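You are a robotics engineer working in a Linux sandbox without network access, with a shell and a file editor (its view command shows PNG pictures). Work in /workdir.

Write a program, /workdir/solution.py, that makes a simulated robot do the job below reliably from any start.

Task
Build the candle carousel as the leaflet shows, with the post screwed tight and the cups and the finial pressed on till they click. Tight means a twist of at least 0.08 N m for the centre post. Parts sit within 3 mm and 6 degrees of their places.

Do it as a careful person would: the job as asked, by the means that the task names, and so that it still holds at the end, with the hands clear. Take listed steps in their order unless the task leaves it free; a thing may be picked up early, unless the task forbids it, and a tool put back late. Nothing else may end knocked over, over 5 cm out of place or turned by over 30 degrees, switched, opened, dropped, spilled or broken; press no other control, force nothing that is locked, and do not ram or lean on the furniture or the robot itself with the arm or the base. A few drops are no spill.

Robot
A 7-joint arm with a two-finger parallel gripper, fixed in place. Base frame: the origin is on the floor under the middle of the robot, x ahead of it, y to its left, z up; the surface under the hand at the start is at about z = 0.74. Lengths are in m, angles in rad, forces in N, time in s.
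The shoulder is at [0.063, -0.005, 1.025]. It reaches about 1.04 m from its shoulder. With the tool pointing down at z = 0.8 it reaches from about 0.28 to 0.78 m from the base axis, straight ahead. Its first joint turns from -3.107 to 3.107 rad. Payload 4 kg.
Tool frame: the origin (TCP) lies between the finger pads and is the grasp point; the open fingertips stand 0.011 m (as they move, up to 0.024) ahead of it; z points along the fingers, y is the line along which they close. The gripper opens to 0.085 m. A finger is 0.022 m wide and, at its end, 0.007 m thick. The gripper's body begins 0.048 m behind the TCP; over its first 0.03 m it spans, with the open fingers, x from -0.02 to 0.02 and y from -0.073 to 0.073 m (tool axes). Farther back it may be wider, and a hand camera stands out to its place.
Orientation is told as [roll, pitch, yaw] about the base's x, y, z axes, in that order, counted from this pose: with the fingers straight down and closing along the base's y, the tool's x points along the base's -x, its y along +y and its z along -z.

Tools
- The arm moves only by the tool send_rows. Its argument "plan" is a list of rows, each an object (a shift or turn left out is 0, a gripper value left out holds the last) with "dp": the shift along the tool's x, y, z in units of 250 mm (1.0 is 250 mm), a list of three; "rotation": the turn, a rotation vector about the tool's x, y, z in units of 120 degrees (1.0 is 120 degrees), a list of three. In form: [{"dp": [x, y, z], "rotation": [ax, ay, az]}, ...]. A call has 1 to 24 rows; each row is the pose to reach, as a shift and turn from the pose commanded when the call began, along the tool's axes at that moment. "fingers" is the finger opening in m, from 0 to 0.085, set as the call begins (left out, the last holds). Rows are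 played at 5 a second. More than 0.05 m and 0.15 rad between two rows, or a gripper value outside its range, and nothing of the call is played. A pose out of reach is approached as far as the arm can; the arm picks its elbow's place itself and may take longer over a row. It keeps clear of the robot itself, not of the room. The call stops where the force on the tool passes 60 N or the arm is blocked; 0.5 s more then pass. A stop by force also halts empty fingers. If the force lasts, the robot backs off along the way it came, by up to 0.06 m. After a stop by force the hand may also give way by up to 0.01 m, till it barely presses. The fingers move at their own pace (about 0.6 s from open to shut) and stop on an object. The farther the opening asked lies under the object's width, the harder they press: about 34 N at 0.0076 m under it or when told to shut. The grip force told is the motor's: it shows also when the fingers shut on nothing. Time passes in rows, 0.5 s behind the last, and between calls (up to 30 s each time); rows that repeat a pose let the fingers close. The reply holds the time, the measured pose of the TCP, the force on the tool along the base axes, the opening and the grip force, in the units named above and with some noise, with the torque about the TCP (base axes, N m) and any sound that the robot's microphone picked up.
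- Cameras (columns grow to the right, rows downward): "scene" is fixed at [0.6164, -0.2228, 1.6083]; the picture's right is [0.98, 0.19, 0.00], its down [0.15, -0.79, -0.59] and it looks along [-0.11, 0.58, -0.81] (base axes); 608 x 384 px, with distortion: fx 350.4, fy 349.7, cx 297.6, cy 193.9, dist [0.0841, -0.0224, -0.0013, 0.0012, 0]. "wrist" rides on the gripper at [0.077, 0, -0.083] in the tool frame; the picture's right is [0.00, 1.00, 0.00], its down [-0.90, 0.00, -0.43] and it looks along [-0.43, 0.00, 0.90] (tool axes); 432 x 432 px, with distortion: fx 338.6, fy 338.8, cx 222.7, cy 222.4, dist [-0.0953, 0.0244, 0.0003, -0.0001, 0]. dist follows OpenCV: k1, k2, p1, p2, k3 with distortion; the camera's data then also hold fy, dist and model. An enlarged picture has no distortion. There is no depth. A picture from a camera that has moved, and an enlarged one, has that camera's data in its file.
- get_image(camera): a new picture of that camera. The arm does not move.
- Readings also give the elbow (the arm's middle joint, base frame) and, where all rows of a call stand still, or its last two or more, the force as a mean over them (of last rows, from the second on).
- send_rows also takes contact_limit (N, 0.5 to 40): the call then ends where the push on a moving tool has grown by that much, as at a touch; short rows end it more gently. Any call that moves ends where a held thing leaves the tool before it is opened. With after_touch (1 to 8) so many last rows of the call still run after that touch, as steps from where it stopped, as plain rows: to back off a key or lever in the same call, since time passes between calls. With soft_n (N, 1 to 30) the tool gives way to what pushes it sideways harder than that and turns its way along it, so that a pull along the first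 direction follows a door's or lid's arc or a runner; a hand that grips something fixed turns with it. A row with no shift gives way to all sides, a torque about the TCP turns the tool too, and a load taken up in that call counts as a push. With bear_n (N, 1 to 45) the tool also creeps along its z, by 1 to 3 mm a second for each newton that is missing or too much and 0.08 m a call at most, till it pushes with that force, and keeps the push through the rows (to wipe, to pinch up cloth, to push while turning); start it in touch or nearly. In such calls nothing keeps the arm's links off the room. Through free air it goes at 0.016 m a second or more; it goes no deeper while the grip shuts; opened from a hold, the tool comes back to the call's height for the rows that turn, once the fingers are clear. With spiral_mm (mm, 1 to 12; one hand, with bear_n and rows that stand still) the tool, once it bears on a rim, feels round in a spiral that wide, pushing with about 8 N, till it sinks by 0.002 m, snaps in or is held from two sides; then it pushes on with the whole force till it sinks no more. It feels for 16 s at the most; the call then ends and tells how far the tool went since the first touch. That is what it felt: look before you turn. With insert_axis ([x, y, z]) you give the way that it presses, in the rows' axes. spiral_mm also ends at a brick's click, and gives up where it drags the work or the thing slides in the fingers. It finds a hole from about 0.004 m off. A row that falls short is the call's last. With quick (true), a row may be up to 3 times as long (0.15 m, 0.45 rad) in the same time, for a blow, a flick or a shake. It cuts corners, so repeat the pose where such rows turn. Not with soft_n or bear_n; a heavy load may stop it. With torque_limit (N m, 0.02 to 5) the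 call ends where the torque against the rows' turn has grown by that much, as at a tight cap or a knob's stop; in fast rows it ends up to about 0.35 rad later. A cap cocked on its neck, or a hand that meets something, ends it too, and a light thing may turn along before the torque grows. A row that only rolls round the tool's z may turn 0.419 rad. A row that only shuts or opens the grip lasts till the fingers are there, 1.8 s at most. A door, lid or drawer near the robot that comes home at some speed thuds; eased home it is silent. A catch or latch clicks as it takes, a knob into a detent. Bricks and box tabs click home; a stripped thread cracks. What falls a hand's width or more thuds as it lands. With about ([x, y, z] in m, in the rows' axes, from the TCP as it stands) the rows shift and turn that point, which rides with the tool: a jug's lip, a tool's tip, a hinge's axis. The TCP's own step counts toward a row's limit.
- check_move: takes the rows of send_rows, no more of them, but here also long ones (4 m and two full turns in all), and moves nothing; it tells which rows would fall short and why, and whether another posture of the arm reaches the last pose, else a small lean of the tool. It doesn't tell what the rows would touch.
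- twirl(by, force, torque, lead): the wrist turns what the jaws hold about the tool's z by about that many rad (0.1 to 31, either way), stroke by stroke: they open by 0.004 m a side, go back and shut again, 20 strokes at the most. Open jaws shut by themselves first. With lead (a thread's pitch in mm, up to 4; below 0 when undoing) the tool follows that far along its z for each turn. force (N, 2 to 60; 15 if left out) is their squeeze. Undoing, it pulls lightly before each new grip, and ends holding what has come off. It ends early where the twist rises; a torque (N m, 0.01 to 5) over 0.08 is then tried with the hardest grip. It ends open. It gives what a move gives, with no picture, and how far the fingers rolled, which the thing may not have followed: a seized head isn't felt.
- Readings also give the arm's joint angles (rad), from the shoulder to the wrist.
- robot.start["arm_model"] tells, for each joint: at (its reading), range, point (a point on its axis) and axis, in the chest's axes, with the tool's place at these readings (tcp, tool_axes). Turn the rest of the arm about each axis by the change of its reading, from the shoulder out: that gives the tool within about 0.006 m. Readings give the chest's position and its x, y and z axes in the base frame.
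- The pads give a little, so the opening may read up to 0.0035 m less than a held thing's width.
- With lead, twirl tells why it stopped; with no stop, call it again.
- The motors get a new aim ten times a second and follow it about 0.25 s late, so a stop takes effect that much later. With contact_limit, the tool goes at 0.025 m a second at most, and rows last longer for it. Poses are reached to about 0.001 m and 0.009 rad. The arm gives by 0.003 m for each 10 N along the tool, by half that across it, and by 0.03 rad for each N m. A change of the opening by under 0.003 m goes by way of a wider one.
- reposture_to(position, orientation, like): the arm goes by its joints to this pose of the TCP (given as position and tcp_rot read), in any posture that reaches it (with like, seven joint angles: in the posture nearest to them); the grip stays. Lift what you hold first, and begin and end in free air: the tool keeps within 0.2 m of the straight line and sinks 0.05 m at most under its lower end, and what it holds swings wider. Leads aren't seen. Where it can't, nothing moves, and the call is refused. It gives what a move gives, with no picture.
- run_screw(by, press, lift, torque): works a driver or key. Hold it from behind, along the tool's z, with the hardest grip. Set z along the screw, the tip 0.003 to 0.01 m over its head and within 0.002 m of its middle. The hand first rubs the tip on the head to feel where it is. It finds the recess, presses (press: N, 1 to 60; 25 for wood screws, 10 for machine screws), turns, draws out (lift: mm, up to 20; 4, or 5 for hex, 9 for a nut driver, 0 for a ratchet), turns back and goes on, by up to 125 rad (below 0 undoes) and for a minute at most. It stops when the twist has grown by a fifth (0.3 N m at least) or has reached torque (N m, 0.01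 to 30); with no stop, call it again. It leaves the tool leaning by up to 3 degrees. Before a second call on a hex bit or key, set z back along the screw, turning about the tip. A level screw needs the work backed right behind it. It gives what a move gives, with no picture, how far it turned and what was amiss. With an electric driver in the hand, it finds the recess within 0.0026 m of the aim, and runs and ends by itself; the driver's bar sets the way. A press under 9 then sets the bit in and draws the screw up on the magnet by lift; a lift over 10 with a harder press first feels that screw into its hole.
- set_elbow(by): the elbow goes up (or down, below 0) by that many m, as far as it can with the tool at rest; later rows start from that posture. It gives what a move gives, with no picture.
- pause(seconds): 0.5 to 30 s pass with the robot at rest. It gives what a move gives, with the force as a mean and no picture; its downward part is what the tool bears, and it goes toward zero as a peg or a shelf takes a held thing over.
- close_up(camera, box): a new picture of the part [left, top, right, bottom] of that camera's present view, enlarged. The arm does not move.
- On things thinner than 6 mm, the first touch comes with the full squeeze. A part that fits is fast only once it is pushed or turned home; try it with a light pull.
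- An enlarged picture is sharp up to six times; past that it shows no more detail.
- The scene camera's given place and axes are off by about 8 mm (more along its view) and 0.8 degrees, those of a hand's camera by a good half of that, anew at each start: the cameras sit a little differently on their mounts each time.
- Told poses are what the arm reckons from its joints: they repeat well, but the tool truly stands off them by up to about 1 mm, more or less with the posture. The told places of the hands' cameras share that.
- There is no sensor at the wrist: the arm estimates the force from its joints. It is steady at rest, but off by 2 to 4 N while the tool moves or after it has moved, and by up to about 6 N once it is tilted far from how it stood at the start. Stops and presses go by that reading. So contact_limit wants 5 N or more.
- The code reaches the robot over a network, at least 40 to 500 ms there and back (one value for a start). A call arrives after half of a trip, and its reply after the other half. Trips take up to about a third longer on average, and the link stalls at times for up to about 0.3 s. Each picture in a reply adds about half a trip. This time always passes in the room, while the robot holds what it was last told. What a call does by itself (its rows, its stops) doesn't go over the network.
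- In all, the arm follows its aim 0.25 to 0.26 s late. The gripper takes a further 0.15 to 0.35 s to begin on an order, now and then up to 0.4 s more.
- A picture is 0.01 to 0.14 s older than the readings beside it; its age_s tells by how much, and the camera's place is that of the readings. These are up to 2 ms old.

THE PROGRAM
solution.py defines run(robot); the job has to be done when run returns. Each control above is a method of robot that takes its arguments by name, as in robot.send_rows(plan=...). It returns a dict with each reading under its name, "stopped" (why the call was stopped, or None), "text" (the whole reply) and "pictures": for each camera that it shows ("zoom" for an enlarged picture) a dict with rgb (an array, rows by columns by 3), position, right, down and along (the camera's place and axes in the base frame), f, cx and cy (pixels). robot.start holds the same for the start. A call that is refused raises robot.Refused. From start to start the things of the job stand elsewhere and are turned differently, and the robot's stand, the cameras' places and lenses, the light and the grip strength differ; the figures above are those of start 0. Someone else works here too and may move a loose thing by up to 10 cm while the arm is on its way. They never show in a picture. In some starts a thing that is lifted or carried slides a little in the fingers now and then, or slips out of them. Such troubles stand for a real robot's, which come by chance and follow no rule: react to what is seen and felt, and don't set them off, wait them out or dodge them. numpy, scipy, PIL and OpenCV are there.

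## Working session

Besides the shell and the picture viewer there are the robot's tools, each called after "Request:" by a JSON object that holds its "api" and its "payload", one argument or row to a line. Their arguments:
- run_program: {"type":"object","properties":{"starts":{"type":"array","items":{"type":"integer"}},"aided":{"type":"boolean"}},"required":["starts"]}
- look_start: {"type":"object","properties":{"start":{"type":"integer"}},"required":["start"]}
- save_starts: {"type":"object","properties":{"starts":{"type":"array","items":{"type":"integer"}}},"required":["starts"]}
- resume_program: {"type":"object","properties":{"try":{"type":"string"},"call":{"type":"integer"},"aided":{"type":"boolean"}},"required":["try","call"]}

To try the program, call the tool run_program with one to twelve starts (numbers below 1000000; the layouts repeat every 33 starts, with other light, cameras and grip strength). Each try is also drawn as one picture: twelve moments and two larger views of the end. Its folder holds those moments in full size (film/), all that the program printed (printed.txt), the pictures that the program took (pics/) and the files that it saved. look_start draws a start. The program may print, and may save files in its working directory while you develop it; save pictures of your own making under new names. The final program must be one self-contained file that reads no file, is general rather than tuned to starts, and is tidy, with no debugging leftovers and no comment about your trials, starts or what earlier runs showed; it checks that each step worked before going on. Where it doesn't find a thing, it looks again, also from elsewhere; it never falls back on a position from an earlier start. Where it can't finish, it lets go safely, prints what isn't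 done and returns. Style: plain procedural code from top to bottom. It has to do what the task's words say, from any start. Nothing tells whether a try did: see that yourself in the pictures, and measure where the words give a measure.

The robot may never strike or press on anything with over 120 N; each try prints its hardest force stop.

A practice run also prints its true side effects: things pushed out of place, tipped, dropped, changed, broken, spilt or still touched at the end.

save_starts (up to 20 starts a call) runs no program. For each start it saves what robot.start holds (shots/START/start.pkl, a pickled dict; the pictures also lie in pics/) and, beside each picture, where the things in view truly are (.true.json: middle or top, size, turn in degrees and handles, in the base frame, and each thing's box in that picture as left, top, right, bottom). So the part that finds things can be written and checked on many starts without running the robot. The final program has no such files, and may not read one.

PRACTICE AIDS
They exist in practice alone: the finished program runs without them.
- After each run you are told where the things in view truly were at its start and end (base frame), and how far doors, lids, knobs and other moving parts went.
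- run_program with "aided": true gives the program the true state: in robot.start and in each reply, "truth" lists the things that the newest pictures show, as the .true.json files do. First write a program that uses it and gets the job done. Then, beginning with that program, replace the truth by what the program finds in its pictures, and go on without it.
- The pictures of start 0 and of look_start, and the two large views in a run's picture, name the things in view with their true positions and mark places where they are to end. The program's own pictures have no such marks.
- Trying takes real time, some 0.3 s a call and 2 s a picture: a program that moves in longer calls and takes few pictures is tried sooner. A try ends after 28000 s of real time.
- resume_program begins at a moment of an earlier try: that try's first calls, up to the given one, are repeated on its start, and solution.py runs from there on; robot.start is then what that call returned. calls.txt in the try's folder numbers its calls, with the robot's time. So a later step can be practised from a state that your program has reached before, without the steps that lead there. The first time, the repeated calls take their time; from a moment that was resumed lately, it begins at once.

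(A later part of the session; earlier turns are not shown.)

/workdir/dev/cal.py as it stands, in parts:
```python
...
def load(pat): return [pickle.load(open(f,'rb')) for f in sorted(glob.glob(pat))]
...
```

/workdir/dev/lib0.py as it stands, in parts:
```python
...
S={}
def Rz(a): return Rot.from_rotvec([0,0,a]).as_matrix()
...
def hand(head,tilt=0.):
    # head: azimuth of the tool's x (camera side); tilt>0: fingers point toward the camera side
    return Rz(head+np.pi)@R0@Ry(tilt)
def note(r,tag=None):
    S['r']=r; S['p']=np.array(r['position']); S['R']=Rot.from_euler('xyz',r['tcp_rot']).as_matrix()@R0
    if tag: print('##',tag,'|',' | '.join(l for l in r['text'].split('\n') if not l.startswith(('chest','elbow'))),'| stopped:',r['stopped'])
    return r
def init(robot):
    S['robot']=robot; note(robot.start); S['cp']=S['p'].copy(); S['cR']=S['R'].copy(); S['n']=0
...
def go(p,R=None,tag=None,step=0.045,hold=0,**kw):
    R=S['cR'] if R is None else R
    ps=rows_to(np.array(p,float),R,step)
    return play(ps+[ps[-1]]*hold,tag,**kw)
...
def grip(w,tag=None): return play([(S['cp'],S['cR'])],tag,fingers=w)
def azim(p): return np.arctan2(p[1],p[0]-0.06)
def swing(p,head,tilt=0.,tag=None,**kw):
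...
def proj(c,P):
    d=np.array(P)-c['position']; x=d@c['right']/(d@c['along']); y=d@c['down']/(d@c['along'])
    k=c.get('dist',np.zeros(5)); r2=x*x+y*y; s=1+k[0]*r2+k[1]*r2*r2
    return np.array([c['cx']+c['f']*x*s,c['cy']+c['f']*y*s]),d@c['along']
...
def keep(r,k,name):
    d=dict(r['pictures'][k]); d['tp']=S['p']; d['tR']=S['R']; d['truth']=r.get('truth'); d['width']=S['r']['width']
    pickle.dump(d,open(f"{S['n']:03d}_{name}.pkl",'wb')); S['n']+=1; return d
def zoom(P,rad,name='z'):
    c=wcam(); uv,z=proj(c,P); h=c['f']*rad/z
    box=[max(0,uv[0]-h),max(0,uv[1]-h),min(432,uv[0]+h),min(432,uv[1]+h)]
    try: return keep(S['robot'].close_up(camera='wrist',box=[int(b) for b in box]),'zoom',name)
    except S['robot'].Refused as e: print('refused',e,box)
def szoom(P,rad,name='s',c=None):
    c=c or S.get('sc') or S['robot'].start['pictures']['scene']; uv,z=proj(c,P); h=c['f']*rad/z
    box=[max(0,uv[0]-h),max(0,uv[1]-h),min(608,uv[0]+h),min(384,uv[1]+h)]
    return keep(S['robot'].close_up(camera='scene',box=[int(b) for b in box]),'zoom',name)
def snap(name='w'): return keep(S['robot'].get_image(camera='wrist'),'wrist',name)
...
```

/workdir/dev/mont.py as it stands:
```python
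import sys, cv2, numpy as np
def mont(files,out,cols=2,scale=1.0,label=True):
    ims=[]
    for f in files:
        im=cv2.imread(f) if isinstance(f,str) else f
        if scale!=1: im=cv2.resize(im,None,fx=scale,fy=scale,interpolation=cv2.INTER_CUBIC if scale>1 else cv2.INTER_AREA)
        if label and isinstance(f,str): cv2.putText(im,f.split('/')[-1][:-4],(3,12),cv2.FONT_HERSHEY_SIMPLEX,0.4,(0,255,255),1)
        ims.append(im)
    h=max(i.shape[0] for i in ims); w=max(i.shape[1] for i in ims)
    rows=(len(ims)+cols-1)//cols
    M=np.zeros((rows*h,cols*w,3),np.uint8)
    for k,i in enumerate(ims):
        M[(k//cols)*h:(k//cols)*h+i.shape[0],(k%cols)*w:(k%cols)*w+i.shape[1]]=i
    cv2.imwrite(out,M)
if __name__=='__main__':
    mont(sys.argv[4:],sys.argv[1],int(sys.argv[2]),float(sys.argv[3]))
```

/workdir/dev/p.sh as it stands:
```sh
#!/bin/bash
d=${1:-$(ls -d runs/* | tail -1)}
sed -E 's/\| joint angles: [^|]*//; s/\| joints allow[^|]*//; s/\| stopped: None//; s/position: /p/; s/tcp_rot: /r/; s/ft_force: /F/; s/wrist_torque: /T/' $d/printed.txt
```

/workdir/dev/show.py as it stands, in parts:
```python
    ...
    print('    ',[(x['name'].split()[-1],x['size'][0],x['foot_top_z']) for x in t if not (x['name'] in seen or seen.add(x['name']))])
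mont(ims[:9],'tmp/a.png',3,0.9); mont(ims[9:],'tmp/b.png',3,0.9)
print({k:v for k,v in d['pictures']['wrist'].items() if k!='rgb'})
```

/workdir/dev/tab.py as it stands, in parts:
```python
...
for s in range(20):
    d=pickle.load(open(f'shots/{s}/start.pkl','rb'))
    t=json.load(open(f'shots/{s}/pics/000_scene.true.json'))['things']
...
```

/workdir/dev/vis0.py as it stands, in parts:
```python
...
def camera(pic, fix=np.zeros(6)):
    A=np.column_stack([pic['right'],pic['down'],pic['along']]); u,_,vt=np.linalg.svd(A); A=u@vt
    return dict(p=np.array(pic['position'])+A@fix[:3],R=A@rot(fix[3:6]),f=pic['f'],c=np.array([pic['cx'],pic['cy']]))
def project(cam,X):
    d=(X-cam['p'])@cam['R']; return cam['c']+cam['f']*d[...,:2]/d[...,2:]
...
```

Request:
{"api": "resume_program", "payload": {
  "try": "005_start3",
  "call": 27,
  "aided": true
}}

```text
start 3: the program ran to its end; ended at 320 s after 106 calls; force stops 0; side effects: none; picture: runs/006_start3/film.png
truly, at the start (base frame, m): carousel foot middle [0.518, 0.283, 0.754], turned -47.0 degrees; tealight middle [0.268, 0.32, 0.749], turned 135.0 degrees; tealight middle [0.21, 0.415, 0.749], turned 52.0 degrees; tealight middle [0.182, 0.339, 0.749], turned -32.0 degrees; carousel fan middle [0.792, 0.095, 0.783], turned -32.0 degrees; hanging drop middle [0.506, 0.076, 0.777], turned -41.0 degrees; hanging drop middle [0.539, 0.046, 0.777], turned -41.0 degrees; hanging drop middle [0.573, 0.015, 0.778], turned -41.0 degrees; brass cup middle [0.467, 0.469, 0.752], turned -92.0 degrees; brass cup middle [0.327, 0.515, 0.752], turned 27.0 degrees; brass cup middle [0.356, 0.424, 0.752], turned -23.0 degrees; centre post middle [0.668, 0.189, 0.822], turned -32.0 degrees;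 flame finial middle [0.47, 0.155, 0.758], turned 161.0 degrees; drop block middle [0.539, 0.046, 0.757], turned -41.0 degrees; peg board middle [0.749, 0.139, 0.76], turned -32.0 degrees
truly, at the end (base frame, m): carousel foot middle [0.518, 0.283, 0.754], turned -47.0 degrees; tealight middle [0.465, 0.3, 0.781], turned -177.0 degrees; tealight middle [0.21, 0.415, 0.749], turned 52.0 degrees; tealight middle [0.182, 0.339, 0.749], turned -32.0 degrees; carousel fan middle [0.506, 0.273, 0.897], turned -51.0 degrees; hanging drop middle [0.506, 0.076, 0.777], turned -41.0 degrees; hanging drop middle [0.408, 0.105, 0.746], turned -178.0 degrees; hanging drop middle [0.573, 0.015, 0.778], turned -41.0 degrees; brass cup middle [0.467, 0.469, 0.752], turned -92.0 degrees; brass cup middle [0.327, 0.515, 0.752], turned 27.0 degrees; brass cup middle [0.465, 0.299, 0.768], turned 27.0 degrees; centre post middle [0.518, 0.283, 0.826], turned -9.0 degrees; flame finial middle [0.516, 0.281, 0.93], turned 175.0 degrees; drop block middle [0.539, 0.046, 0.757], turned -41.0 degrees; leaflet middle [0.799, 0.419, 0.873], turned -48.0 degrees; peg board middle [0.749, 0.14, 0.76], turned -31.0 degrees
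 0.2 5.5] rad [-0.0005 -0.0086 -0.    ]
TRUTH [([0.518, 0.284, 0.93], 175.0, 2, [0.912, 0.949])]
## open | clock: 287.8 | position: [0.5186, 0.2838, 0.9398] | tcp_rot: [-0.002, 0.002, -2.585] | ft_force: [0.1, -0.2, 1.6] | mean force: [0.3, 0.02, 2.04] | wrist_torque: [0.09, 0.02, -0.1] | width: 0.0355 | grasp_force: 0.0 | joint angles: [0.358, 0.658, -0.349, 1.314, 0.225, 1.206, -0.162] | joints allow a turn about the tool's z of: [3.665, -3.665] | stopped: None
     err mm [0.3 0.1 5.5] rad [ 0.0001 -0.0058  0.    ]
TRUTH [([0.518, 0.283, 0.93], 175.0, 0, [0.912, 0.948])]
TRUTH [([0.506, 0.273, 0.898], -51.0, 0, [0.876, 0.92])]
  ptrim [ 0.4  -0.5   0.47]
## grip | clock: 297.4 | position: [0.5394, 0.046, 0.8192] | tcp_rot: [0.002, 0.005, -3.044] | ft_force: [-0.7, -1.3, 2.6] | mean force: [-0.53, -1.13, 2.57] | wrist_torque: [0.23, -0.07, -0.07] | width: 0.0144 | grasp_force: 22.8 | joint angles: [-0.012, 0.681, -0.164, 1.696, 0.15, 0.771, -0.127] | joints allow a turn about the tool's z of: [4.014, -4.014] | stopped: None
     err mm [ 0.5  -0.6   0.45] rad [-0.0015 -0.0052  0.0017]
  ptrim [-0.2  -0.05 -0.23]
TRUTH [([0.455, 0.225, 0.917], -103.0, 0, [0.885, 0.949])]
## touch | clock: 311.3 | position: [0.4554, 0.225, 0.9541] | tcp_rot: [0.0, 0.004, 2.161] | ft_force: [-0.7, -1.8, 3.9] | wrist_torque: [0.28, -0.03, -0.02] | width: 0.0144 | grasp_force: 22.8 | joint angles: [0.483, 0.431, -0.047, 1.614, 0.026, 1.096, -1.52] | joints allow a turn about the tool's z of: [2.618, -5.585] | stopped in row 4: the force on the tool changed by as much as was asked; the commanded pose now lies on the row's line, as far along as the tool got | stopped: stopped in row 4: the force on the tool changed by as much as was asked; the commanded pose now lies on the row's line, as far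 along as the tool got
     err mm [-1.000e-02  0.000e+00  5.465e+01] rad [-0.0033 -0.0022  0.0021]
TRUTH [([0.455, 0.225, 0.912], -103.0, 0, [0.881, 0.944])]
## open | clock: 313.2 | position: [0.4553, 0.225, 0.9541] | tcp_rot: [0.0, 0.004, 2.161] | ft_force: [-0.5, -1.3, 2.9] | mean force: [-0.44, -1.48, 3.08] | wrist_torque: [0.24, -0.02, -0.06] | width: 0.0279 | grasp_force: 0.1 | joint angles: [0.483, 0.431, -0.047, 1.614, 0.026, 1.096, -1.52] | joints allow a turn about the tool's z of: [2.618, -5.585] | stopped: None
     err mm [-0.1  0.   0. ] rad [0. 0. 0.]
TRUTH []
TRUTH [([0.506, 0.273, 0.897], -51.0, 3, [0.871, 0.924])]
TRUTH [([0.506, 0.273, 0.897], -51.0, 3, [0.871, 0.924])]
```

```bash
cd /workdir; dev/p.sh | sed -E 's/\| stopped: stopped: .*//; s/the commanded pose now.*got//' | cut -c1-400
```

```text
  ptrim [-0.4 -0.3 -0.1]
## grip | clock: 187.6 | p[0.3562, 0.4244, 0.7703] | r[-0.002, -0.003, -1.173] | F[0.3, -1.4, 1.9] | mean force: [0.28, -1.45, 1.87] | T[0.27, 0.11, 0.04] | width: 0.0448 | grasp_force: 22.8 
     err mm [-0.7 -0.7 -0.2] rad [-0.0035  0.0007  0.0074]
  ptrim [ 0.05  0.13 -0.5 ]
TRUTH [([0.465, 0.3, 0.781], 27.0, 0, [0.769, 0.794])]
## touch | clock: 199.1 | p[0.4647, 0.2994, 0.7923] | r[-0.002, -0.002, -0.29] | F[0.7, -1.7, 2.1] | T[0.34, 0.11, -0.13] | width: 0.0448 | grasp_force: 23.4 | stopped in row 7: the force on the tool changed by as much as was asked; 
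     err mm [-0.79 -0.45 12.3 ] rad [-0.0025 -0.0013  0.0067]
TRUTH [([0.465, 0.299, 0.774], 27.0, 1, [0.761, 0.787])]
## press | clock: 203.6 | p[0.4644, 0.2997, 0.7863] | r[-0.004, -0.021, -0.291] | F[-4.9, -4.2, 19.5] | T[-0.15, -0.06, 0.04] | width: 0.0448 | grasp_force: 22.7 | heard: snap 
     err mm [-0.3  0.3  9. ] rad [-0.0074 -0.0176 -0.001 ]
TRUTH [([0.465, 0.299, 0.768], 27.0, 1, [0.756, 0.78])]
## open | clock: 205.9 | p[0.4643, 0.2997, 0.7863] | r[-0.004, -0.021, -0.291] | F[1.5, -0.6, 2.8] | mean force: [1.51, -0.76, 3.06] | T[0.17, 0.34, -0.1] | width: 0.0608 | grasp_force: 0.0 
     err mm [-0.4  0.3  9. ] rad [-0.0074 -0.0176 -0.001 ]
TRUTH [([0.465, 0.299, 0.768], 27.0, 1, [0.756, 0.78])]
  ptrim [0.1  0.5  1.06]
## grip | clock: 216.3 | p[0.2687, 0.3211, 0.7745] | r[0.0, -0.001, -1.147] | F[-0.2, 0.2, 1.6] | mean force: [-0.1, 0.17, 1.67] | T[-0.06, 0.11, -0.05] | width: 0.038 | grasp_force: 13.9 
     err mm [0.   1.3  0.62] rad [-0.0009 -0.0004  0.0006]
  ptrim [ 0.25 -0.57  0.56]
TRUTH [([0.465, 0.3, 0.794], -177.0, 1, [0.785, 0.803])]
## touch | clock: 228.3 | p[0.4652, 0.2994, 0.8067] | r[0.002, 0.003, -0.302] | F[-1.0, -0.1, 3.8] | T[-0.04, -0.14, -0.12] | width: 0.038 | grasp_force: 13.1 | stopped in row 9: the force on the tool changed by as much as was asked; 
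     err mm [ 0.61 -0.05  8.02] rad [ 0.0028  0.0023 -0.0053]
TRUTH [([0.465, 0.3, 0.781], -177.0, 1, [0.772, 0.79])]
## open | clock: 230.5 | p[0.4653, 0.2994, 0.8067] | r[0.002, 0.003, -0.302] | F[-1.1, 0.1, 3.4] | mean force: [-1.08, -0.02, 3.46] | T[-0.01, -0.14, -0.02] | width: 0.05 | grasp_force: 0.0 
     err mm [0.1 0.  0. ] rad [0. 0. 0.]
TRUTH [([0.465, 0.3, 0.781], -177.0, 0, [0.772, 0.79])]
  ptrim [ 0.07  0.06 -0.43]
## grip | clock: 245.2 | p[0.7977, 0.1075, 0.7978] | r[0.003, 0.248, -2.992] | F[-1.4, -0.2, 2.5] | mean force: [-1.28, -0.15, 2.6] | T[-0.06, -0.1, -0.12] | width: 0.016 | grasp_force: 23.3 
     err mm [0.34 0.82 0.25] rad [-0.0032  0.0016  0.0041]
## lift | clock: 246.8 | p[0.7977, 0.1076, 0.8284] | r[0.002, 0.248, -2.992] | F[-0.5, -2.2, 0.5] | T[0.39, 0.07, -0.11] | width: 0.016 | grasp_force: 22.7 
     err mm [0.34 0.92 0.85] rad [-0.0022  0.0017  0.0043]
  ptrim [-0.65  1.23  0.67]
TRUTH [([0.506, 0.274, 0.924], -47.0, 1, [0.901, 0.947])]
## touch | clock: 259.7 | p[0.5155, 0.2835, 0.9246] | r[0.002, 0.253, 3.018] | F[-1.4, -4.0, 1.2] | T[0.25, -0.14, 0.0] | width: 0.016 | grasp_force: 22.7 | stopped in row 10: the force on the tool changed by as much as was asked; 
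     err mm [ 0.39 -0.43 25.75] rad [-0.0023 -0.0027 -0.0001]
TRUTH [([0.507, 0.273, 0.91], -47.0, 0, [0.887, 0.933])]
## open | clock: 261.6 | p[0.5146, 0.2848, 0.9247] | r[0.003, 0.253, 3.018] | F[-1.7, -1.6, 1.5] | mean force: [-1.38, -3.33, 1.72] | T[0.22, -0.2, 0.01] | width: 0.0304 | grasp_force: 0.0 
     err mm [-0.9  1.3  0.1] rad [-0.001   0.0001 -0.0003]
TRUTH [([0.507, 0.272, 0.898], -47.0, 3, [0.871, 0.925])]
  ptrim [ 0.3  -0.5   0.34]
## grip | clock: 270.8 | p[0.4707, 0.1546, 0.7695] | r[-0.001, -0.002, -2.778] | F[0.5, -1.0, 2.0] | mean force: [0.46, -0.93, 2.08] | T[0.14, 0.18, -0.09] | width: 0.0196 | grasp_force: 22.7 
     err mm [-0.6   0.6   0.29] rad [0.0002 0.0022 0.0026]
  ptrim [0.   0.2  0.34]
TRUTH [([0.518, 0.284, 0.938], 172.0, 1, [0.92, 0.956])]
## touch | clock: 281.0 | p[0.5183, 0.2837, 0.9493] | r[-0.005, -0.003, -2.585] | F[-0.9, -1.2, 4.6] | T[0.17, 0.01, -0.07] | width: 0.0196 | grasp_force: 22.7 | stopped in row 4: the force on the tool changed by as much as was asked; 
     err mm [-0.5   1.4  20.99] rad [0.0027 0.0052 0.0024]
TRUTH [([0.518, 0.284, 0.938], 172.0, 1, [0.92, 0.956])]
## press | clock: 285.5 | p[0.5187, 0.2839, 0.9398] | r[0.0, 0.004, -2.585] | F[-0.5, 0.0, 12.1] | T[0.08, 0.06, 0.03] | width: 0.0196 | grasp_force: 22.6 | heard: snap 
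     err mm [0.4 0.2 5.5] rad [-0.0005 -0.0086 -0.    ]
TRUTH [([0.518, 0.284, 0.93], 175.0, 2, [0.912, 0.949])]
## open | clock: 287.8 | p[0.5186, 0.2838, 0.9398] | r[-0.002, 0.002, -2.585] | F[0.1, -0.2, 1.6] | mean force: [0.3, 0.02, 2.04] | T[0.09, 0.02, -0.1] | width: 0.0355 | grasp_force: 0.0 
     err mm [0.3 0.1 5.5] rad [ 0.0001 -0.0058  0.    ]
TRUTH [([0.518, 0.283, 0.93], 175.0, 0, [0.912, 0.948])]
TRUTH [([0.506, 0.273, 0.898], -51.0, 0, [0.876, 0.92])]
  ptrim [ 0.4  -0.5   0.47]
## grip | clock: 297.4 | p[0.5394, 0.046, 0.8192] | r[0.002, 0.005, -3.044] | F[-0.7, -1.3, 2.6] | mean force: [-0.53, -1.13, 2.57] | T[0.23, -0.07, -0.07] | width: 0.0144 | grasp_force: 22.8 
     err mm [ 0.5  -0.6   0.45] rad [-0.0015 -0.0052  0.0017]
  ptrim [-0.2  -0.05 -0.23]
TRUTH [([0.455, 0.225, 0.917], -103.0, 0, [0.885, 0.949])]
## touch | clock: 311.3 | p[0.4554, 0.225, 0.9541] | r[0.0, 0.004, 2.161] | F[-0.7, -1.8, 3.9] | T[0.28, -0.03, -0.02] | width: 0.0144 | grasp_force: 22.8 | stopped in row 4: the force on the tool changed by as much as was asked; 
     err mm [-1.000e-02  0.000e+00  5.465e+01] rad [-0.0033 -0.0022  0.0021]
TRUTH [([0.455, 0.225, 0.912], -103.0, 0, [0.881, 0.944])]
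## open | clock: 313.2 | p[0.4553, 0.225, 0.9541] | r[0.0, 0.004, 2.161] | F[-0.5, -1.3, 2.9] | mean force: [-0.44, -1.48, 3.08] | T[0.24, -0.02, -0.06] | width: 0.0279 | grasp_force: 0.1 
     err mm [-0.1  0.   0. ] rad [0. 0. 0.]
TRUTH []
TRUTH [([0.506, 0.273, 0.897], -51.0, 3, [0.871, 0.924])]
TRUTH [([0.506, 0.273, 0.897], -51.0, 3, [0.871, 0.924])]
```

```bash
cd /workdir; cat > dev/pk.py <<'E'
import sys,pickle,cv2,glob; sys.path.insert(0,'dev')
from mont import mont
ims=[]
for f in sys.argv[4:]:
    im=pickle.load(open(f,'rb'))['rgb'][:,:,::-1].copy()
    if im.shape[1]>432: im=im[:,88:520].copy()
    cv2.putText(im,f.split('/')[-1][:-4],(3,16),0,0.6,(0,255,255),1); ims.append(im)
mont(ims,sys.argv[1],int(sys.argv[2]),float(sys.argv[3]))
E
python3 dev/pk.py tmp/a.png 5 0.8 $(ls runs/006_start3/*.pkl | grep -E 'gap|held|over|_s.pkl|drop_touch|top|fan_pre')
```

```text
(no output)
```

View /workdir/tmp/a.png

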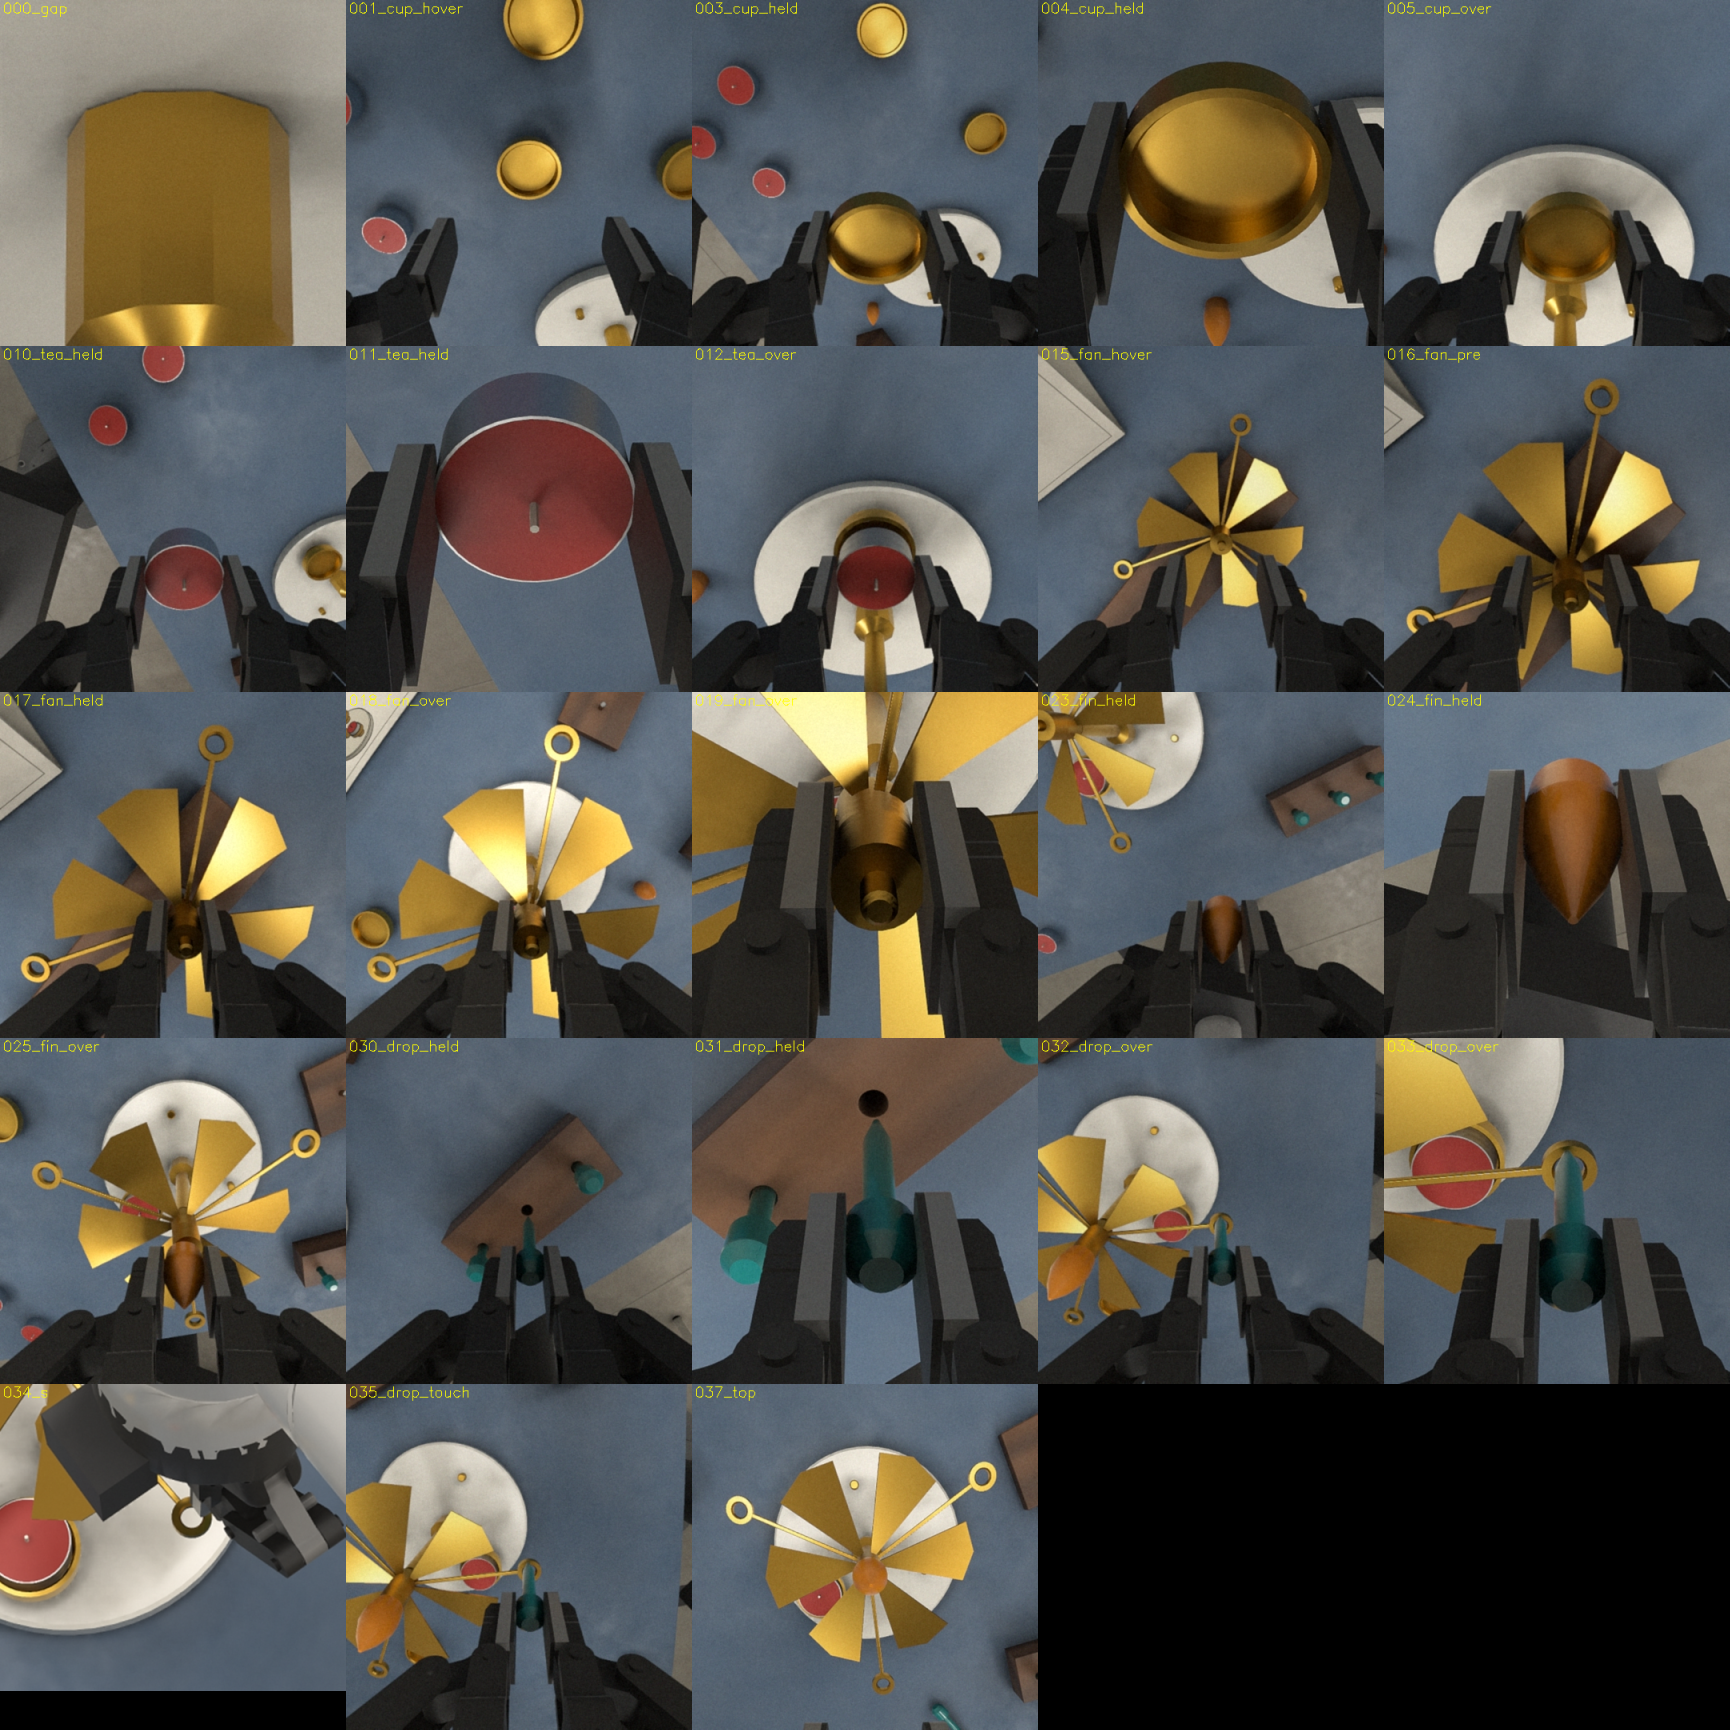

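```bash
cd /workdir; cat > dev/e5.py <<'E'
def tip(w): return 0.011+0.93*(np.sqrt(0.05715**2-(w/2-0.005)**2)-0.043)
def V(xy,z): return np.array([xy[0],xy[1],z])
def tr(d): print('TRUTH',[(t['centre'],t['yaw'],t['tilt'],t['foot_top_z']) for t in d['truth'] if 'foot' in t['name'] or 'post' in t['name']])
def run(robot):
    init(robot)
    foot=np.array([0.5182,0.2836])
    zoom(V(foot,0.78),0.025,'y')
    for tq in (0.12,0.2,0.3):
        r=note(robot.twirl(by=2,force=25,torque=tq,lead=1.0),'twirl'); tr(zoom(V(foot,0.78),0.025,'y'))
    S['cp'],S['cR']=S['p'].copy(),S['R'].copy()
    go(V(foot,0.96),step=0.02)
    a=np.radians(-47+210); peg=foot+0.056*np.array([np.cos(a),np.sin(a)])
    swing(V(peg,0.96),a,fingers=0.03); go(V(peg,0.757+tip(0.008)),step=0.03,tag='down'); grip(0,'grip'); tr(snap())
    u=(foot-[0.06,0]); u/=np.linalg.norm(u)
    go(S['cp']-V(u,0)*0.04,step=0.004,tag='drag'); tr(snap())
    go(S['cp']-V(u,0)*0.04,step=0.004,tag='drag'); tr(snap())
    grip(0.03); go(S['cp']+[0,0,0.2])
    S['sc']=robot.get_image(camera='scene')['pictures']['scene']
    swing([0.55,0.1,1.0],1.57,1.2,fingers=0.045); szoom(S['p']-S['R'][:,2]*0.08,0.14)
    go(S['cp'],S['cR']@Rz(-1.57)); szoom(S['p']-S['R'][:,2]*0.08,0.14)
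E
cat dev/lib0.py dev/e5.py > solution.py
```

```text
(no output)
```

Request:
{"api": "resume_program", "payload": {
  "try": "005_start3",
  "call": 27,
  "aided": true
}}

```text
start 3: the program ran to its end; ended at 258 s after 24 calls; force stops 0; side effects: none; picture: runs/007_start3/film.png
truly, at the start (base frame, m): carousel foot middle [0.518, 0.283, 0.754], turned -47.0 degrees; tealight middle [0.268, 0.32, 0.749], turned 135.0 degrees; tealight middle [0.21, 0.415, 0.749], turned 52.0 degrees; tealight middle [0.182, 0.339, 0.749], turned -32.0 degrees; carousel fan middle [0.792, 0.095, 0.783], turned -32.0 degrees; hanging drop middle [0.506, 0.076, 0.777], turned -41.0 degrees; hanging drop middle [0.539, 0.046, 0.777], turned -41.0 degrees; hanging drop middle [0.573, 0.015, 0.778], turned -41.0 degrees; brass cup middle [0.467, 0.469, 0.752], turned -92.0 degrees; brass cup middle [0.327, 0.515, 0.752], turned 27.0 degrees; brass cup middle [0.356, 0.424, 0.752], turned -23.0 degrees; centre post middle [0.668, 0.189, 0.822], turned -32.0 degrees; flame finial middle [0.47, 0.155, 0.758], turned 161.0 degrees; drop block middle [0.539, 0.046, 0.757], turned -41.0 degrees; peg board middle [0.749, 0.139, 0.76], turned -32.0 degrees
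truly, at the end (base frame, m): carousel foot middle [0.461, 0.263, 0.754], turned -26.0 degrees; tealight middle [0.268, 0.32, 0.749], turned 135.0 degrees; tealight middle [0.21, 0.415, 0.749], turned 52.0 degrees; tealight middle [0.182, 0.339, 0.749], turned -32.0 degrees; carousel fan middle [0.792, 0.094, 0.783], turned -32.0 degrees; hanging drop middle [0.506, 0.076, 0.777], turned -41.0 degrees; hanging drop middle [0.539, 0.046, 0.777], turned -41.0 degrees; hanging drop middle [0.573, 0.015, 0.778], turned -41.0 degrees; brass cup middle [0.467, 0.469, 0.752], turned -92.0 degrees; brass cup middle [0.327, 0.515, 0.752], turned 27.0 degrees; brass cup middle [0.356, 0.424, 0.752], turned -23.0 degrees; centre post middle [0.461, 0.263, 0.826], turned 11.0 degrees; flame finial middle [0.47, 0.155, 0.758], turned 161.0 degrees; drop block middle [0.539, 0.046, 0.757], turned -41.0 degrees; peg board middle [0.749, 0.139, 0.76], turned -32.0 degrees; leaflet middle [0.799, 0.419, 0.873], turned -48.0 degrees
0.518, 0.283, 0.754], -47.0, 0, [0.74, 0.768]), ([0.518, 0.283, 0.826], -10.0, 0, [0.756, 0.896])]
## twirl | clock: 223.2 | position: [0.5186, 0.2828, 0.8657] | tcp_rot: [0.0, 0.004, 0.464] | ft_force: [-0.1, -2.2, 1.0] | mean force: [-0.07, -1.97, 1.07] | wrist_torque: [0.42, 0.07, -0.04] | width: 0.0192 | grasp_force: 0.2 | joint angles: [0.93, 0.782, 0.686, 1.443, -0.522, 1.105, -2.827] | fingers rolled: 2.007 | strokes: 2 | stopped: None
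TRUTH [([0.518, 0.283, 0.754], -47.0, 0, [0.74, 0.768]), ([0.518, 0.283, 0.826], -10.0, 0, [0.756, 0.896])]
## down | clock: 237.2 | position: [0.4648, 0.302, 0.7859] | tcp_rot: [0.004, -0.021, -0.295] | ft_force: [-2.9, -1.9, 14.8] | wrist_torque: [0.17, -0.73, 0.01] | width: 0.0304 | grasp_force: 0.0 | joint angles: [0.351, 0.829, -0.489, 1.635, 0.529, 0.798, 1.768] | joints allow a turn about the tool's z of: [6.109, -1.745] | stopped: None
     err mm [0.15 2.03 4.75] rad [-0.0023 -0.0213  0.0017]
## grip | clock: 238.8 | position: [0.4647, 0.3004, 0.786] | tcp_rot: [-0.002, -0.023, -0.292] | ft_force: [-5.0, -2.8, 14.2] | mean force: [-4.52, -2.31, 14.41] | wrist_torque: [-0.01, -0.64, 0.0] | width: 0.008 | grasp_force: 23.2 | joint angles: [0.353, 0.829, -0.487, 1.635, 0.532, 0.801, 1.77] | joints allow a turn about the tool's z of: [6.109, -1.745] | stopped: None
     err mm [0.05 0.43 4.85] rad [-0.0086 -0.0214  0.0047]
TRUTH [([0.519, 0.283, 0.754], -48.0, 0, [0.74, 0.768]), ([0.519, 0.283, 0.826], -10.0, 0, [0.756, 0.896])]
## drag | clock: 242.1 | position: [0.4378, 0.2819, 0.7846] | tcp_rot: [0.011, -0.015, -0.295] | ft_force: [8.3, 4.1, 6.8] | wrist_torque: [0.07, -0.18, 0.0] | width: 0.008 | grasp_force: 22.8 | joint angles: [0.33, 0.778, -0.489, 1.765, 0.539, 0.717, 1.737] | joints allow a turn about the tool's z of: [6.283, -1.745] | stopped: None
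     err mm [7.17 2.98 3.45] rad [ 0.0061 -0.0176  0.0018]
TRUTH [([0.495, 0.274, 0.754], -38.0, 0, [0.74, 0.768]), ([0.495, 0.274, 0.826], 0.0, 0, [0.756, 0.896])]
## drag | clock: 245.4 | position: [0.4019, 0.2602, 0.7839] | tcp_rot: [0.009, -0.01, -0.293] | ft_force: [8.1, 2.9, 6.5] | wrist_torque: [0.22, -0.01, 0.03] | width: 0.008 | grasp_force: 22.5 | joint angles: [0.323, 0.723, -0.485, 1.906, 0.553, 0.635, 1.693] | joints allow a turn about the tool's z of: [6.283, -1.92] | stopped: None
     err mm [5.28 2.33 2.75] rad [ 0.0057 -0.0122  0.0038]
TRUTH [([0.461, 0.263, 0.754], -26.0, 0, [0.74, 0.768]), ([0.461, 0.263, 0.826], 11.0, 0, [0.756, 0.896])]
```

```bash
cd /workdir; dev/p.sh | sed -E 's/\| stopped: stopped: .*//; s/the commanded pose now.*got//' | cut -c1-400 | head -8
cat > dev/handpic.py <<'E'
from cal import *
P=load(sorted(glob.glob('runs/007*'))[0]+'/*_s.pkl'); out=[]
for p,ax in zip(P,(1,0)):
    cam=camera(p); a,z=np.meshgrid(np.arange(-120,120,.4),np.arange(-230,50,.4)); X=np.zeros(a.shape+(3,)); X[...,ax]=a/1e3; X[...,2]=z/1e3
    uv=project(cam,X@p['tR'].T+p['tp']).astype(np.float32); im=cv2.remap(p['rgb'][:,:,::-1].copy(),uv[...,0],uv[...,1],1); im=(255*(im/255.)**0.6).astype(np.uint8)
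    print((cam['p']-p['tp'])@p['tR'])
    im[25::50,::3]=(0,255,0); im[::3,::50]=(0,255,0); im[575]=(0,0,255); im[:,300]=(0,0,255); out.append(im)
mont(out,'tmp/a.png',2)
E
python3 dev/handpic.py
```

```text
## twirl | clock: 184.4 | p[0.5184, 0.2824, 0.8654] | r[-0.002, 0.002, 1.305] | F[0.4, -1.9, 2.1] | mean force: [0.6, -1.8, 2.12] | T[0.23, 0.14, -0.01] | width: 0.0192 | grasp_force: 0.1 | fingers rolled: 2.007 | strokes: 3 
TRUTH [([0.518, 0.283, 0.754], -47.0, 0, [0.74, 0.768]), ([0.518, 0.283, 0.826], -9.0, 0, [0.756, 0.896])]
## twirl | clock: 200.9 | p[0.5183, 0.2825, 0.8658] | r[-0.004, 0.002, 0.361] | F[-1.5, -0.6, 1.4] | mean force: [-1.39, -0.56, 1.52] | T[0.11, -0.22, -0.05] | width: 0.0192 | grasp_force: 0.1 | fingers rolled: 2.007 | strokes: 2 
TRUTH [([0.518, 0.283, 0.754], -47.0, 0, [0.74, 0.768]), ([0.518, 0.283, 0.826], -10.0, 0, [0.756, 0.896])]
## twirl | clock: 223.2 | p[0.5186, 0.2828, 0.8657] | r[0.0, 0.004, 0.464] | F[-0.1, -2.2, 1.0] | mean force: [-0.07, -1.97, 1.07] | T[0.42, 0.07, -0.04] | width: 0.0192 | grasp_force: 0.2 | fingers rolled: 2.007 | strokes: 2 
TRUTH [([0.518, 0.283, 0.754], -47.0, 0, [0.74, 0.768]), ([0.518, 0.283, 0.826], -10.0, 0, [0.756, 0.896])]
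## down | clock: 237.2 | p[0.4648, 0.302, 0.7859] | r[0.004, -0.021, -0.295] | F[-2.9, -1.9, 14.8] | T[0.17, -0.73, 0.01] | width: 0.0304 | grasp_force: 0.0 
     err mm [0.15 2.03 4.75] rad [-0.0023 -0.0213  0.0017]
[ 0.795 -0.326 -0.168]
[ 0.321  0.796 -0.169]
```

View /workdir/tmp/a.png

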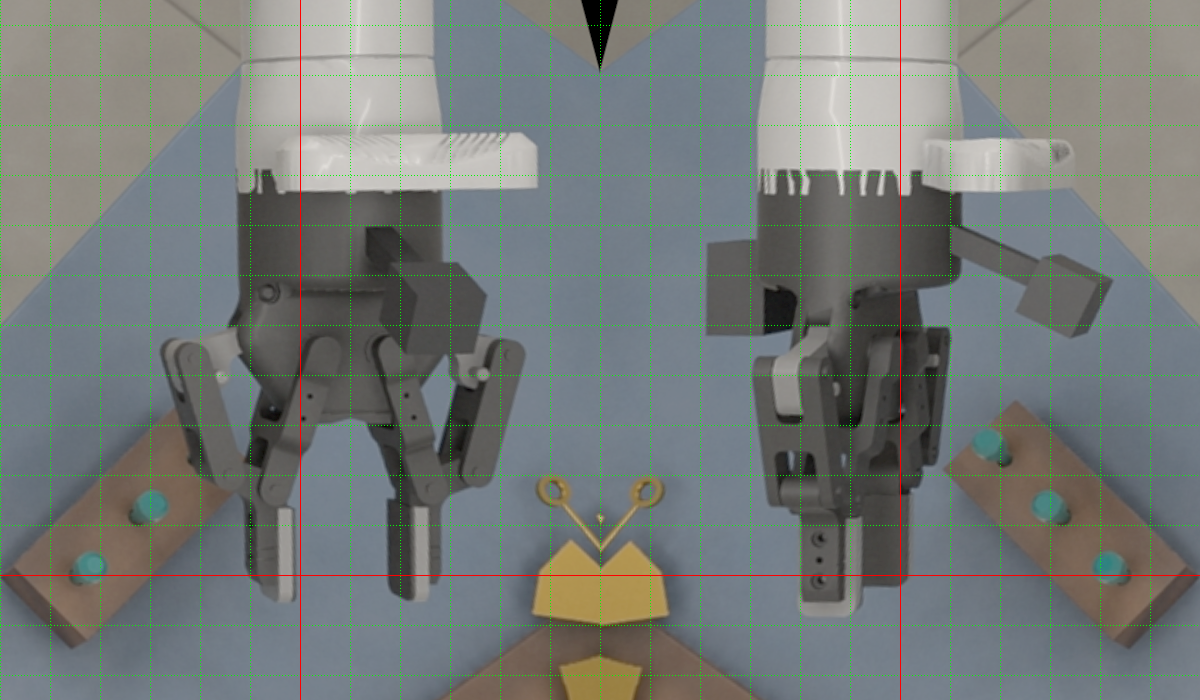

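```bash
cd /workdir; cat > dev/e6.py <<'E'
def run(robot):
    init(robot)
    c=robot.start['pictures']['scene']['position']; P=np.array([0.6,0.1,1.05])
    swing(P,azim(P)+2.6,-0.3,fingers=0.045)
    d=c-P; d/=np.linalg.norm(d); z=np.array([1,-0.3,0.]); z-=d*(z@d); z/=np.linalg.norm(z); x=-d
    R=np.c_[x,np.cross(z,x),z]; P=P+z*0.1
    go(P,R,tag='a'); szoom(S['p']-S['R'][:,2]*0.08,0.14)
    go(S['cp'],S['cR']@Rz(1.571),tag='b'); szoom(S['p']-S['R'][:,2]*0.08,0.14)
    go(S['cp'],S['cR']@Rz(1.571),fingers=0.014); szoom(S['p']-S['R'][:,2]*0.08,0.14)
    go([0.55,0.0,1.13],hand(0,0.45),fingers=0.085)
    for a in (0,0.6,1.2):
        p=[0.06+0.42*np.cos(a),0.42*np.sin(a),1.15]; swing(p,a,0.5,tag='s'); keep(robot.close_up(camera='wrist',box=[0,0,432,432]),'zoom','survey')
E
cat dev/lib0.py dev/e6.py > solution.py
cat > dev/col.py <<'E'
import pickle,json,numpy as np,cv2,sys
sys.path.insert(0,'dev'); from lib0 import proj
W=900; plot=np.full((W,W,3),255,np.uint8)
cols={'tealight':(0,0,255),'cup':(0,200,200),'finial':(0,120,255),'drop':(160,160,0),'foot':(120,120,120),'block':(30,60,100),'table':(255,0,0),'post':(0,130,0)}
for s in range(20):
    d=pickle.load(open(f'shots/{s}/start.pkl','rb'))
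    for cn in ('scene','wrist'):
        c=d['pictures'][cn]; im=c['rgb'].astype(float)+4; a=np.log(im[...,0]/im[...,1]); b=np.log(im[...,2]/im[...,1])
        m=(b-a>0.25)&(b>0.08)&(im.sum(2)>120)
        if m.sum()<500: continue
        ta,tb=np.median(a[m]),np.median(b[m]); 
        if s<12: print(s,cn,round(ta,2),round(tb,2),np.median(im[m],axis=0),end=' | ' if cn=='scene' else '\n')
        pts=[('table',a[m][::2000],b[m][::2000])]
        for t in json.load(open(f'shots/{s}/pics/000_{cn}.true.json'))['things']:
            k=t['name'].split()[-1]
            if k not in cols: continue
            P=np.array(t['centre']); P[2]=t['foot_top_z'][1]-{'finial':0.018,'drop':0.007,'foot':0.013,'post':0.115}.get(k,0)
            r={'tealight':0.01,'cup':0.016,'finial':0.003,'drop':0.002,'foot':0.03,'block':0.02,'post':0.005}[k]
            uv=np.array([proj(c,P+r*np.array([np.cos(q),np.sin(q),0]))[0] for q in range(6)]).round().astype(int)
            uv=uv[(uv>=0).all(1)&(uv<im.shape[1::-1]).all(1)]
            pts.append((k,a[uv[:,1],uv[:,0]],b[uv[:,1],uv[:,0]]))
        for k,A,B in pts:
            for x,y in zip(A,B):
                if cn=='wrist': cv2.circle(plot,(int(450+x*300),int(250-y*300)),2,cols[k],-1)
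                else: cv2.circle(plot,(int(450+x*300),int(250-y*300)),2,cols[k],1)
for v in np.arange(-2,2,0.25):
    plot[::4,int(np.clip(450+v*300,0,W-1))]=0; plot[int(np.clip(250-v*300,0,W-1)),::4]=0
    cv2.putText(plot,str(v),(int(450+v*300),12),0,0.4,0); cv2.putText(plot,str(v),(0,int(250-v*300)),0,0.4,0)
cv2.imwrite('tmp/b.png',plot)
E
python3 dev/col.py
```

```text
0 scene -0.14 0.13 [ 76.  88. 100.] | 0 wrist -0.16 0.13 [ 83.  97. 111.]
1 scene -0.16 0.16 [ 83.  97. 114.] | 1 wrist -0.16 0.17 [ 87. 103. 122.]
2 scene -0.21 0.18 [ 84. 104. 124.] | 2 wrist -0.16 0.18 [ 77.  90. 108.]
3 scene -0.14 0.14 [ 83.  96. 109.] | 3 wrist -0.15 0.14 [ 86.  99. 114.]
4 scene -0.18 0.16 [ 89. 106. 125.] | 4 wrist -0.15 0.14 [ 85.  98. 113.]
5 scene -0.2 0.22 [ 77.  94. 118.] | 5 wrist -0.14 0.18 [ 95. 110. 131.]
6 scene -0.16 0.14 [ 76.  88. 102.] | 6 wrist -0.14 0.14 [ 76.  88. 101.]
7 scene -0.15 0.13 [ 81.  94. 107.] | 7 wrist -0.16 0.16 [ 77.  90. 106.]
8 scene -0.18 0.19 [ 86. 103. 125.] | 8 wrist -0.17 0.2 [ 80.  95. 117.]
9 scene -0.17 0.17 [ 76.  90. 107.] | 9 wrist -0.14 0.14 [ 75.  87. 100.]
10 scene -0.2 0.17 [ 80.  98. 116.] | 10 wrist -0.16 0.15 [ 80.  94. 108.]
11 scene -0.13 0.16 [ 84.  96. 112.] | 11 wrist -0.17 0.15 [101. 121. 141.]
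```

Request:
{"api": "run_program", "payload": {
  "starts": [3],
  "aided": true
}}

```text
start 3: the program ran to its end; ended at 36 s after 15 calls; force stops 0; side effects: none; picture: runs/008_start3/film.png
truly, at the start (base frame, m): carousel foot middle [0.518, 0.283, 0.754], turned -47.0 degrees; tealight middle [0.268, 0.32, 0.749], turned 135.0 degrees; tealight middle [0.21, 0.415, 0.749], turned 52.0 degrees; tealight middle [0.182, 0.339, 0.749], turned -32.0 degrees; carousel fan middle [0.792, 0.095, 0.783], turned -32.0 degrees; hanging drop middle [0.506, 0.076, 0.777], turned -41.0 degrees; hanging drop middle [0.539, 0.046, 0.777], turned -41.0 degrees; hanging drop middle [0.573, 0.015, 0.778], turned -41.0 degrees; brass cup middle [0.467, 0.469, 0.752], turned -92.0 degrees; brass cup middle [0.327, 0.515, 0.752], turned 27.0 degrees; brass cup middle [0.356, 0.424, 0.752], turned -23.0 degrees; centre post middle [0.668, 0.189, 0.822], turned -32.0 degrees; flame finial middle [0.47, 0.155, 0.758], turned 161.0 degrees; drop block middle [0.539, 0.046, 0.757], turned -41.0 degrees; peg board middle [0.749, 0.139, 0.76], turned -32.0 degrees
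truly, at the end (base frame, m): carousel foot middle [0.518, 0.283, 0.754], turned -47.0 degrees; tealight middle [0.268, 0.32, 0.749], turned 135.0 degrees; tealight middle [0.21, 0.415, 0.749], turned 52.0 degrees; tealight middle [0.182, 0.339, 0.749], turned -32.0 degrees; carousel fan middle [0.792, 0.095, 0.783], turned -32.0 degrees; hanging drop middle [0.506, 0.076, 0.777], turned -41.0 degrees; hanging drop middle [0.539, 0.046, 0.777], turned -41.0 degrees; hanging drop middle [0.573, 0.015, 0.778], turned -41.0 degrees; brass cup middle [0.467, 0.469, 0.752], turned -92.0 degrees; brass cup middle [0.327, 0.515, 0.752], turned 27.0 degrees; brass cup middle [0.356, 0.424, 0.752], turned -23.0 degrees; centre post middle [0.668, 0.189, 0.822], turned -32.0 degrees; flame finial middle [0.47, 0.155, 0.758], turned 161.0 degrees
## a | clock: 14.7 | position: [0.685, 0.0751, 1.0977] | tcp_rot: [-3.088, -1.091, 2.805] | ft_force: [-3.5, -2.7, 0.0] | wrist_torque: [-0.17, -0.3, 0.26] | width: 0.0452 | grasp_force: 0.1 | joint angles: [0.538, 0.967, 0.202, 2.04, 2.419, 1.833, -0.007] | joints allow a turn about the tool's z of: [3.316, -5.061] | stopped: None
     err mm [-0.19 -0.65  1.28] rad [0.0033 0.0029 0.0023]
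## b | clock: 19.2 | position: [0.6851, 0.076, 1.0971] | tcp_rot: [2.053, -0.026, -1.861] | ft_force: [-2.6, -5.0, 1.5] | wrist_torque: [-0.24, -0.16, 0.64] | width: 0.0452 | grasp_force: 0.1 | joint angles: [0.552, 0.972, 0.22, 2.037, 2.409, 1.824, -1.585] | joints allow a turn about the tool's z of: [1.745, -6.283] | stopped: None
     err mm [-0.09  0.25  0.68] rad [0.001  0.0005 0.0011]
## s | clock: 30.1 | position: [0.4799, 0.0003, 1.1502] | tcp_rot: [0.004, 0.503, -3.137] | ft_force: [-1.4, -1.0, 2.3] | wrist_torque: [0.07, -0.06, 0.1] | width: 0.0851 | grasp_force: 0.1 | joint angles: [-0.312, -0.098, -0.272, 1.735, -0.051, 1.0, 0.056] | joints allow a turn about the tool's z of: [3.142, -2.967] | stopped: None
     err mm [-0.1  0.3  0.2] rad [-0.0035 -0.003   0.0027]
## s | clock: 32.8 | position: [0.4064, 0.2378, 1.1497] | tcp_rot: [0.002, 0.504, -2.543] | ft_force: [-1.8, -1.8, 0.9] | wrist_torque: [0.28, -0.2, 0.0] | width: 0.0851 | grasp_force: 0.1 | joint angles: [-0.03, -0.106, -0.545, 1.731, -0.105, 0.998, 0.106] | joints allow a turn about the tool's z of: [2.618, -2.967] | stopped: None
     err mm [-0.24  0.65 -0.3 ] rad [ 0.0008 -0.0043 -0.0024]
## s | clock: 35.4 | position: [0.211, 0.3913, 1.1499] | tcp_rot: [0.0, 0.496, -1.941] | ft_force: [0.5, -2.0, 1.9] | wrist_torque: [0.17, 0.21, -0.08] | width: 0.0851 | grasp_force: 0.0 | joint angles: [0.162, -0.134, -0.874, 1.716, -0.201, 1.025, 0.204] | joints allow a turn about the tool's z of: [1.047, -2.967] | stopped: None
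     err mm [-1.19 -0.16 -0.1 ] rad [-0.0037  0.0014  0.0006]
```

```bash
cd /workdir; sed -i 's/runs\/007/runs\/008/; s/(1,0))/(1,0,1))/; s/mont(out,.tmp\/a.png.,2)/mont(out+[cv2.resize(p["rgb"][:,:,::-1],(600,600)) for p in load("runs\/008*\/*survey.pkl")],"tmp\/a.png",3)/' dev/handpic.py; python3 dev/handpic.py; cat runs/008*/pics/*zoom.json | tail -c 250
```

```text
[-0.849  0.004 -0.104]
[ 0.001  0.85  -0.101]
[ 0.85  -0.002 -0.1  ]
"f": 314.9, "cx": 222.9, "cy": 222.8, "age_s": 0.025}{"position": [0.2215, 0.418, 1.2588], "right": [0.932, -0.3623, -0.001], "down": [-0.3619, -0.9308, -0.0522], "along": [0.018, 0.049, -0.9987], "f": 314.9, "cx": 222.9, "cy": 222.8, "age_s": 0.039}
```

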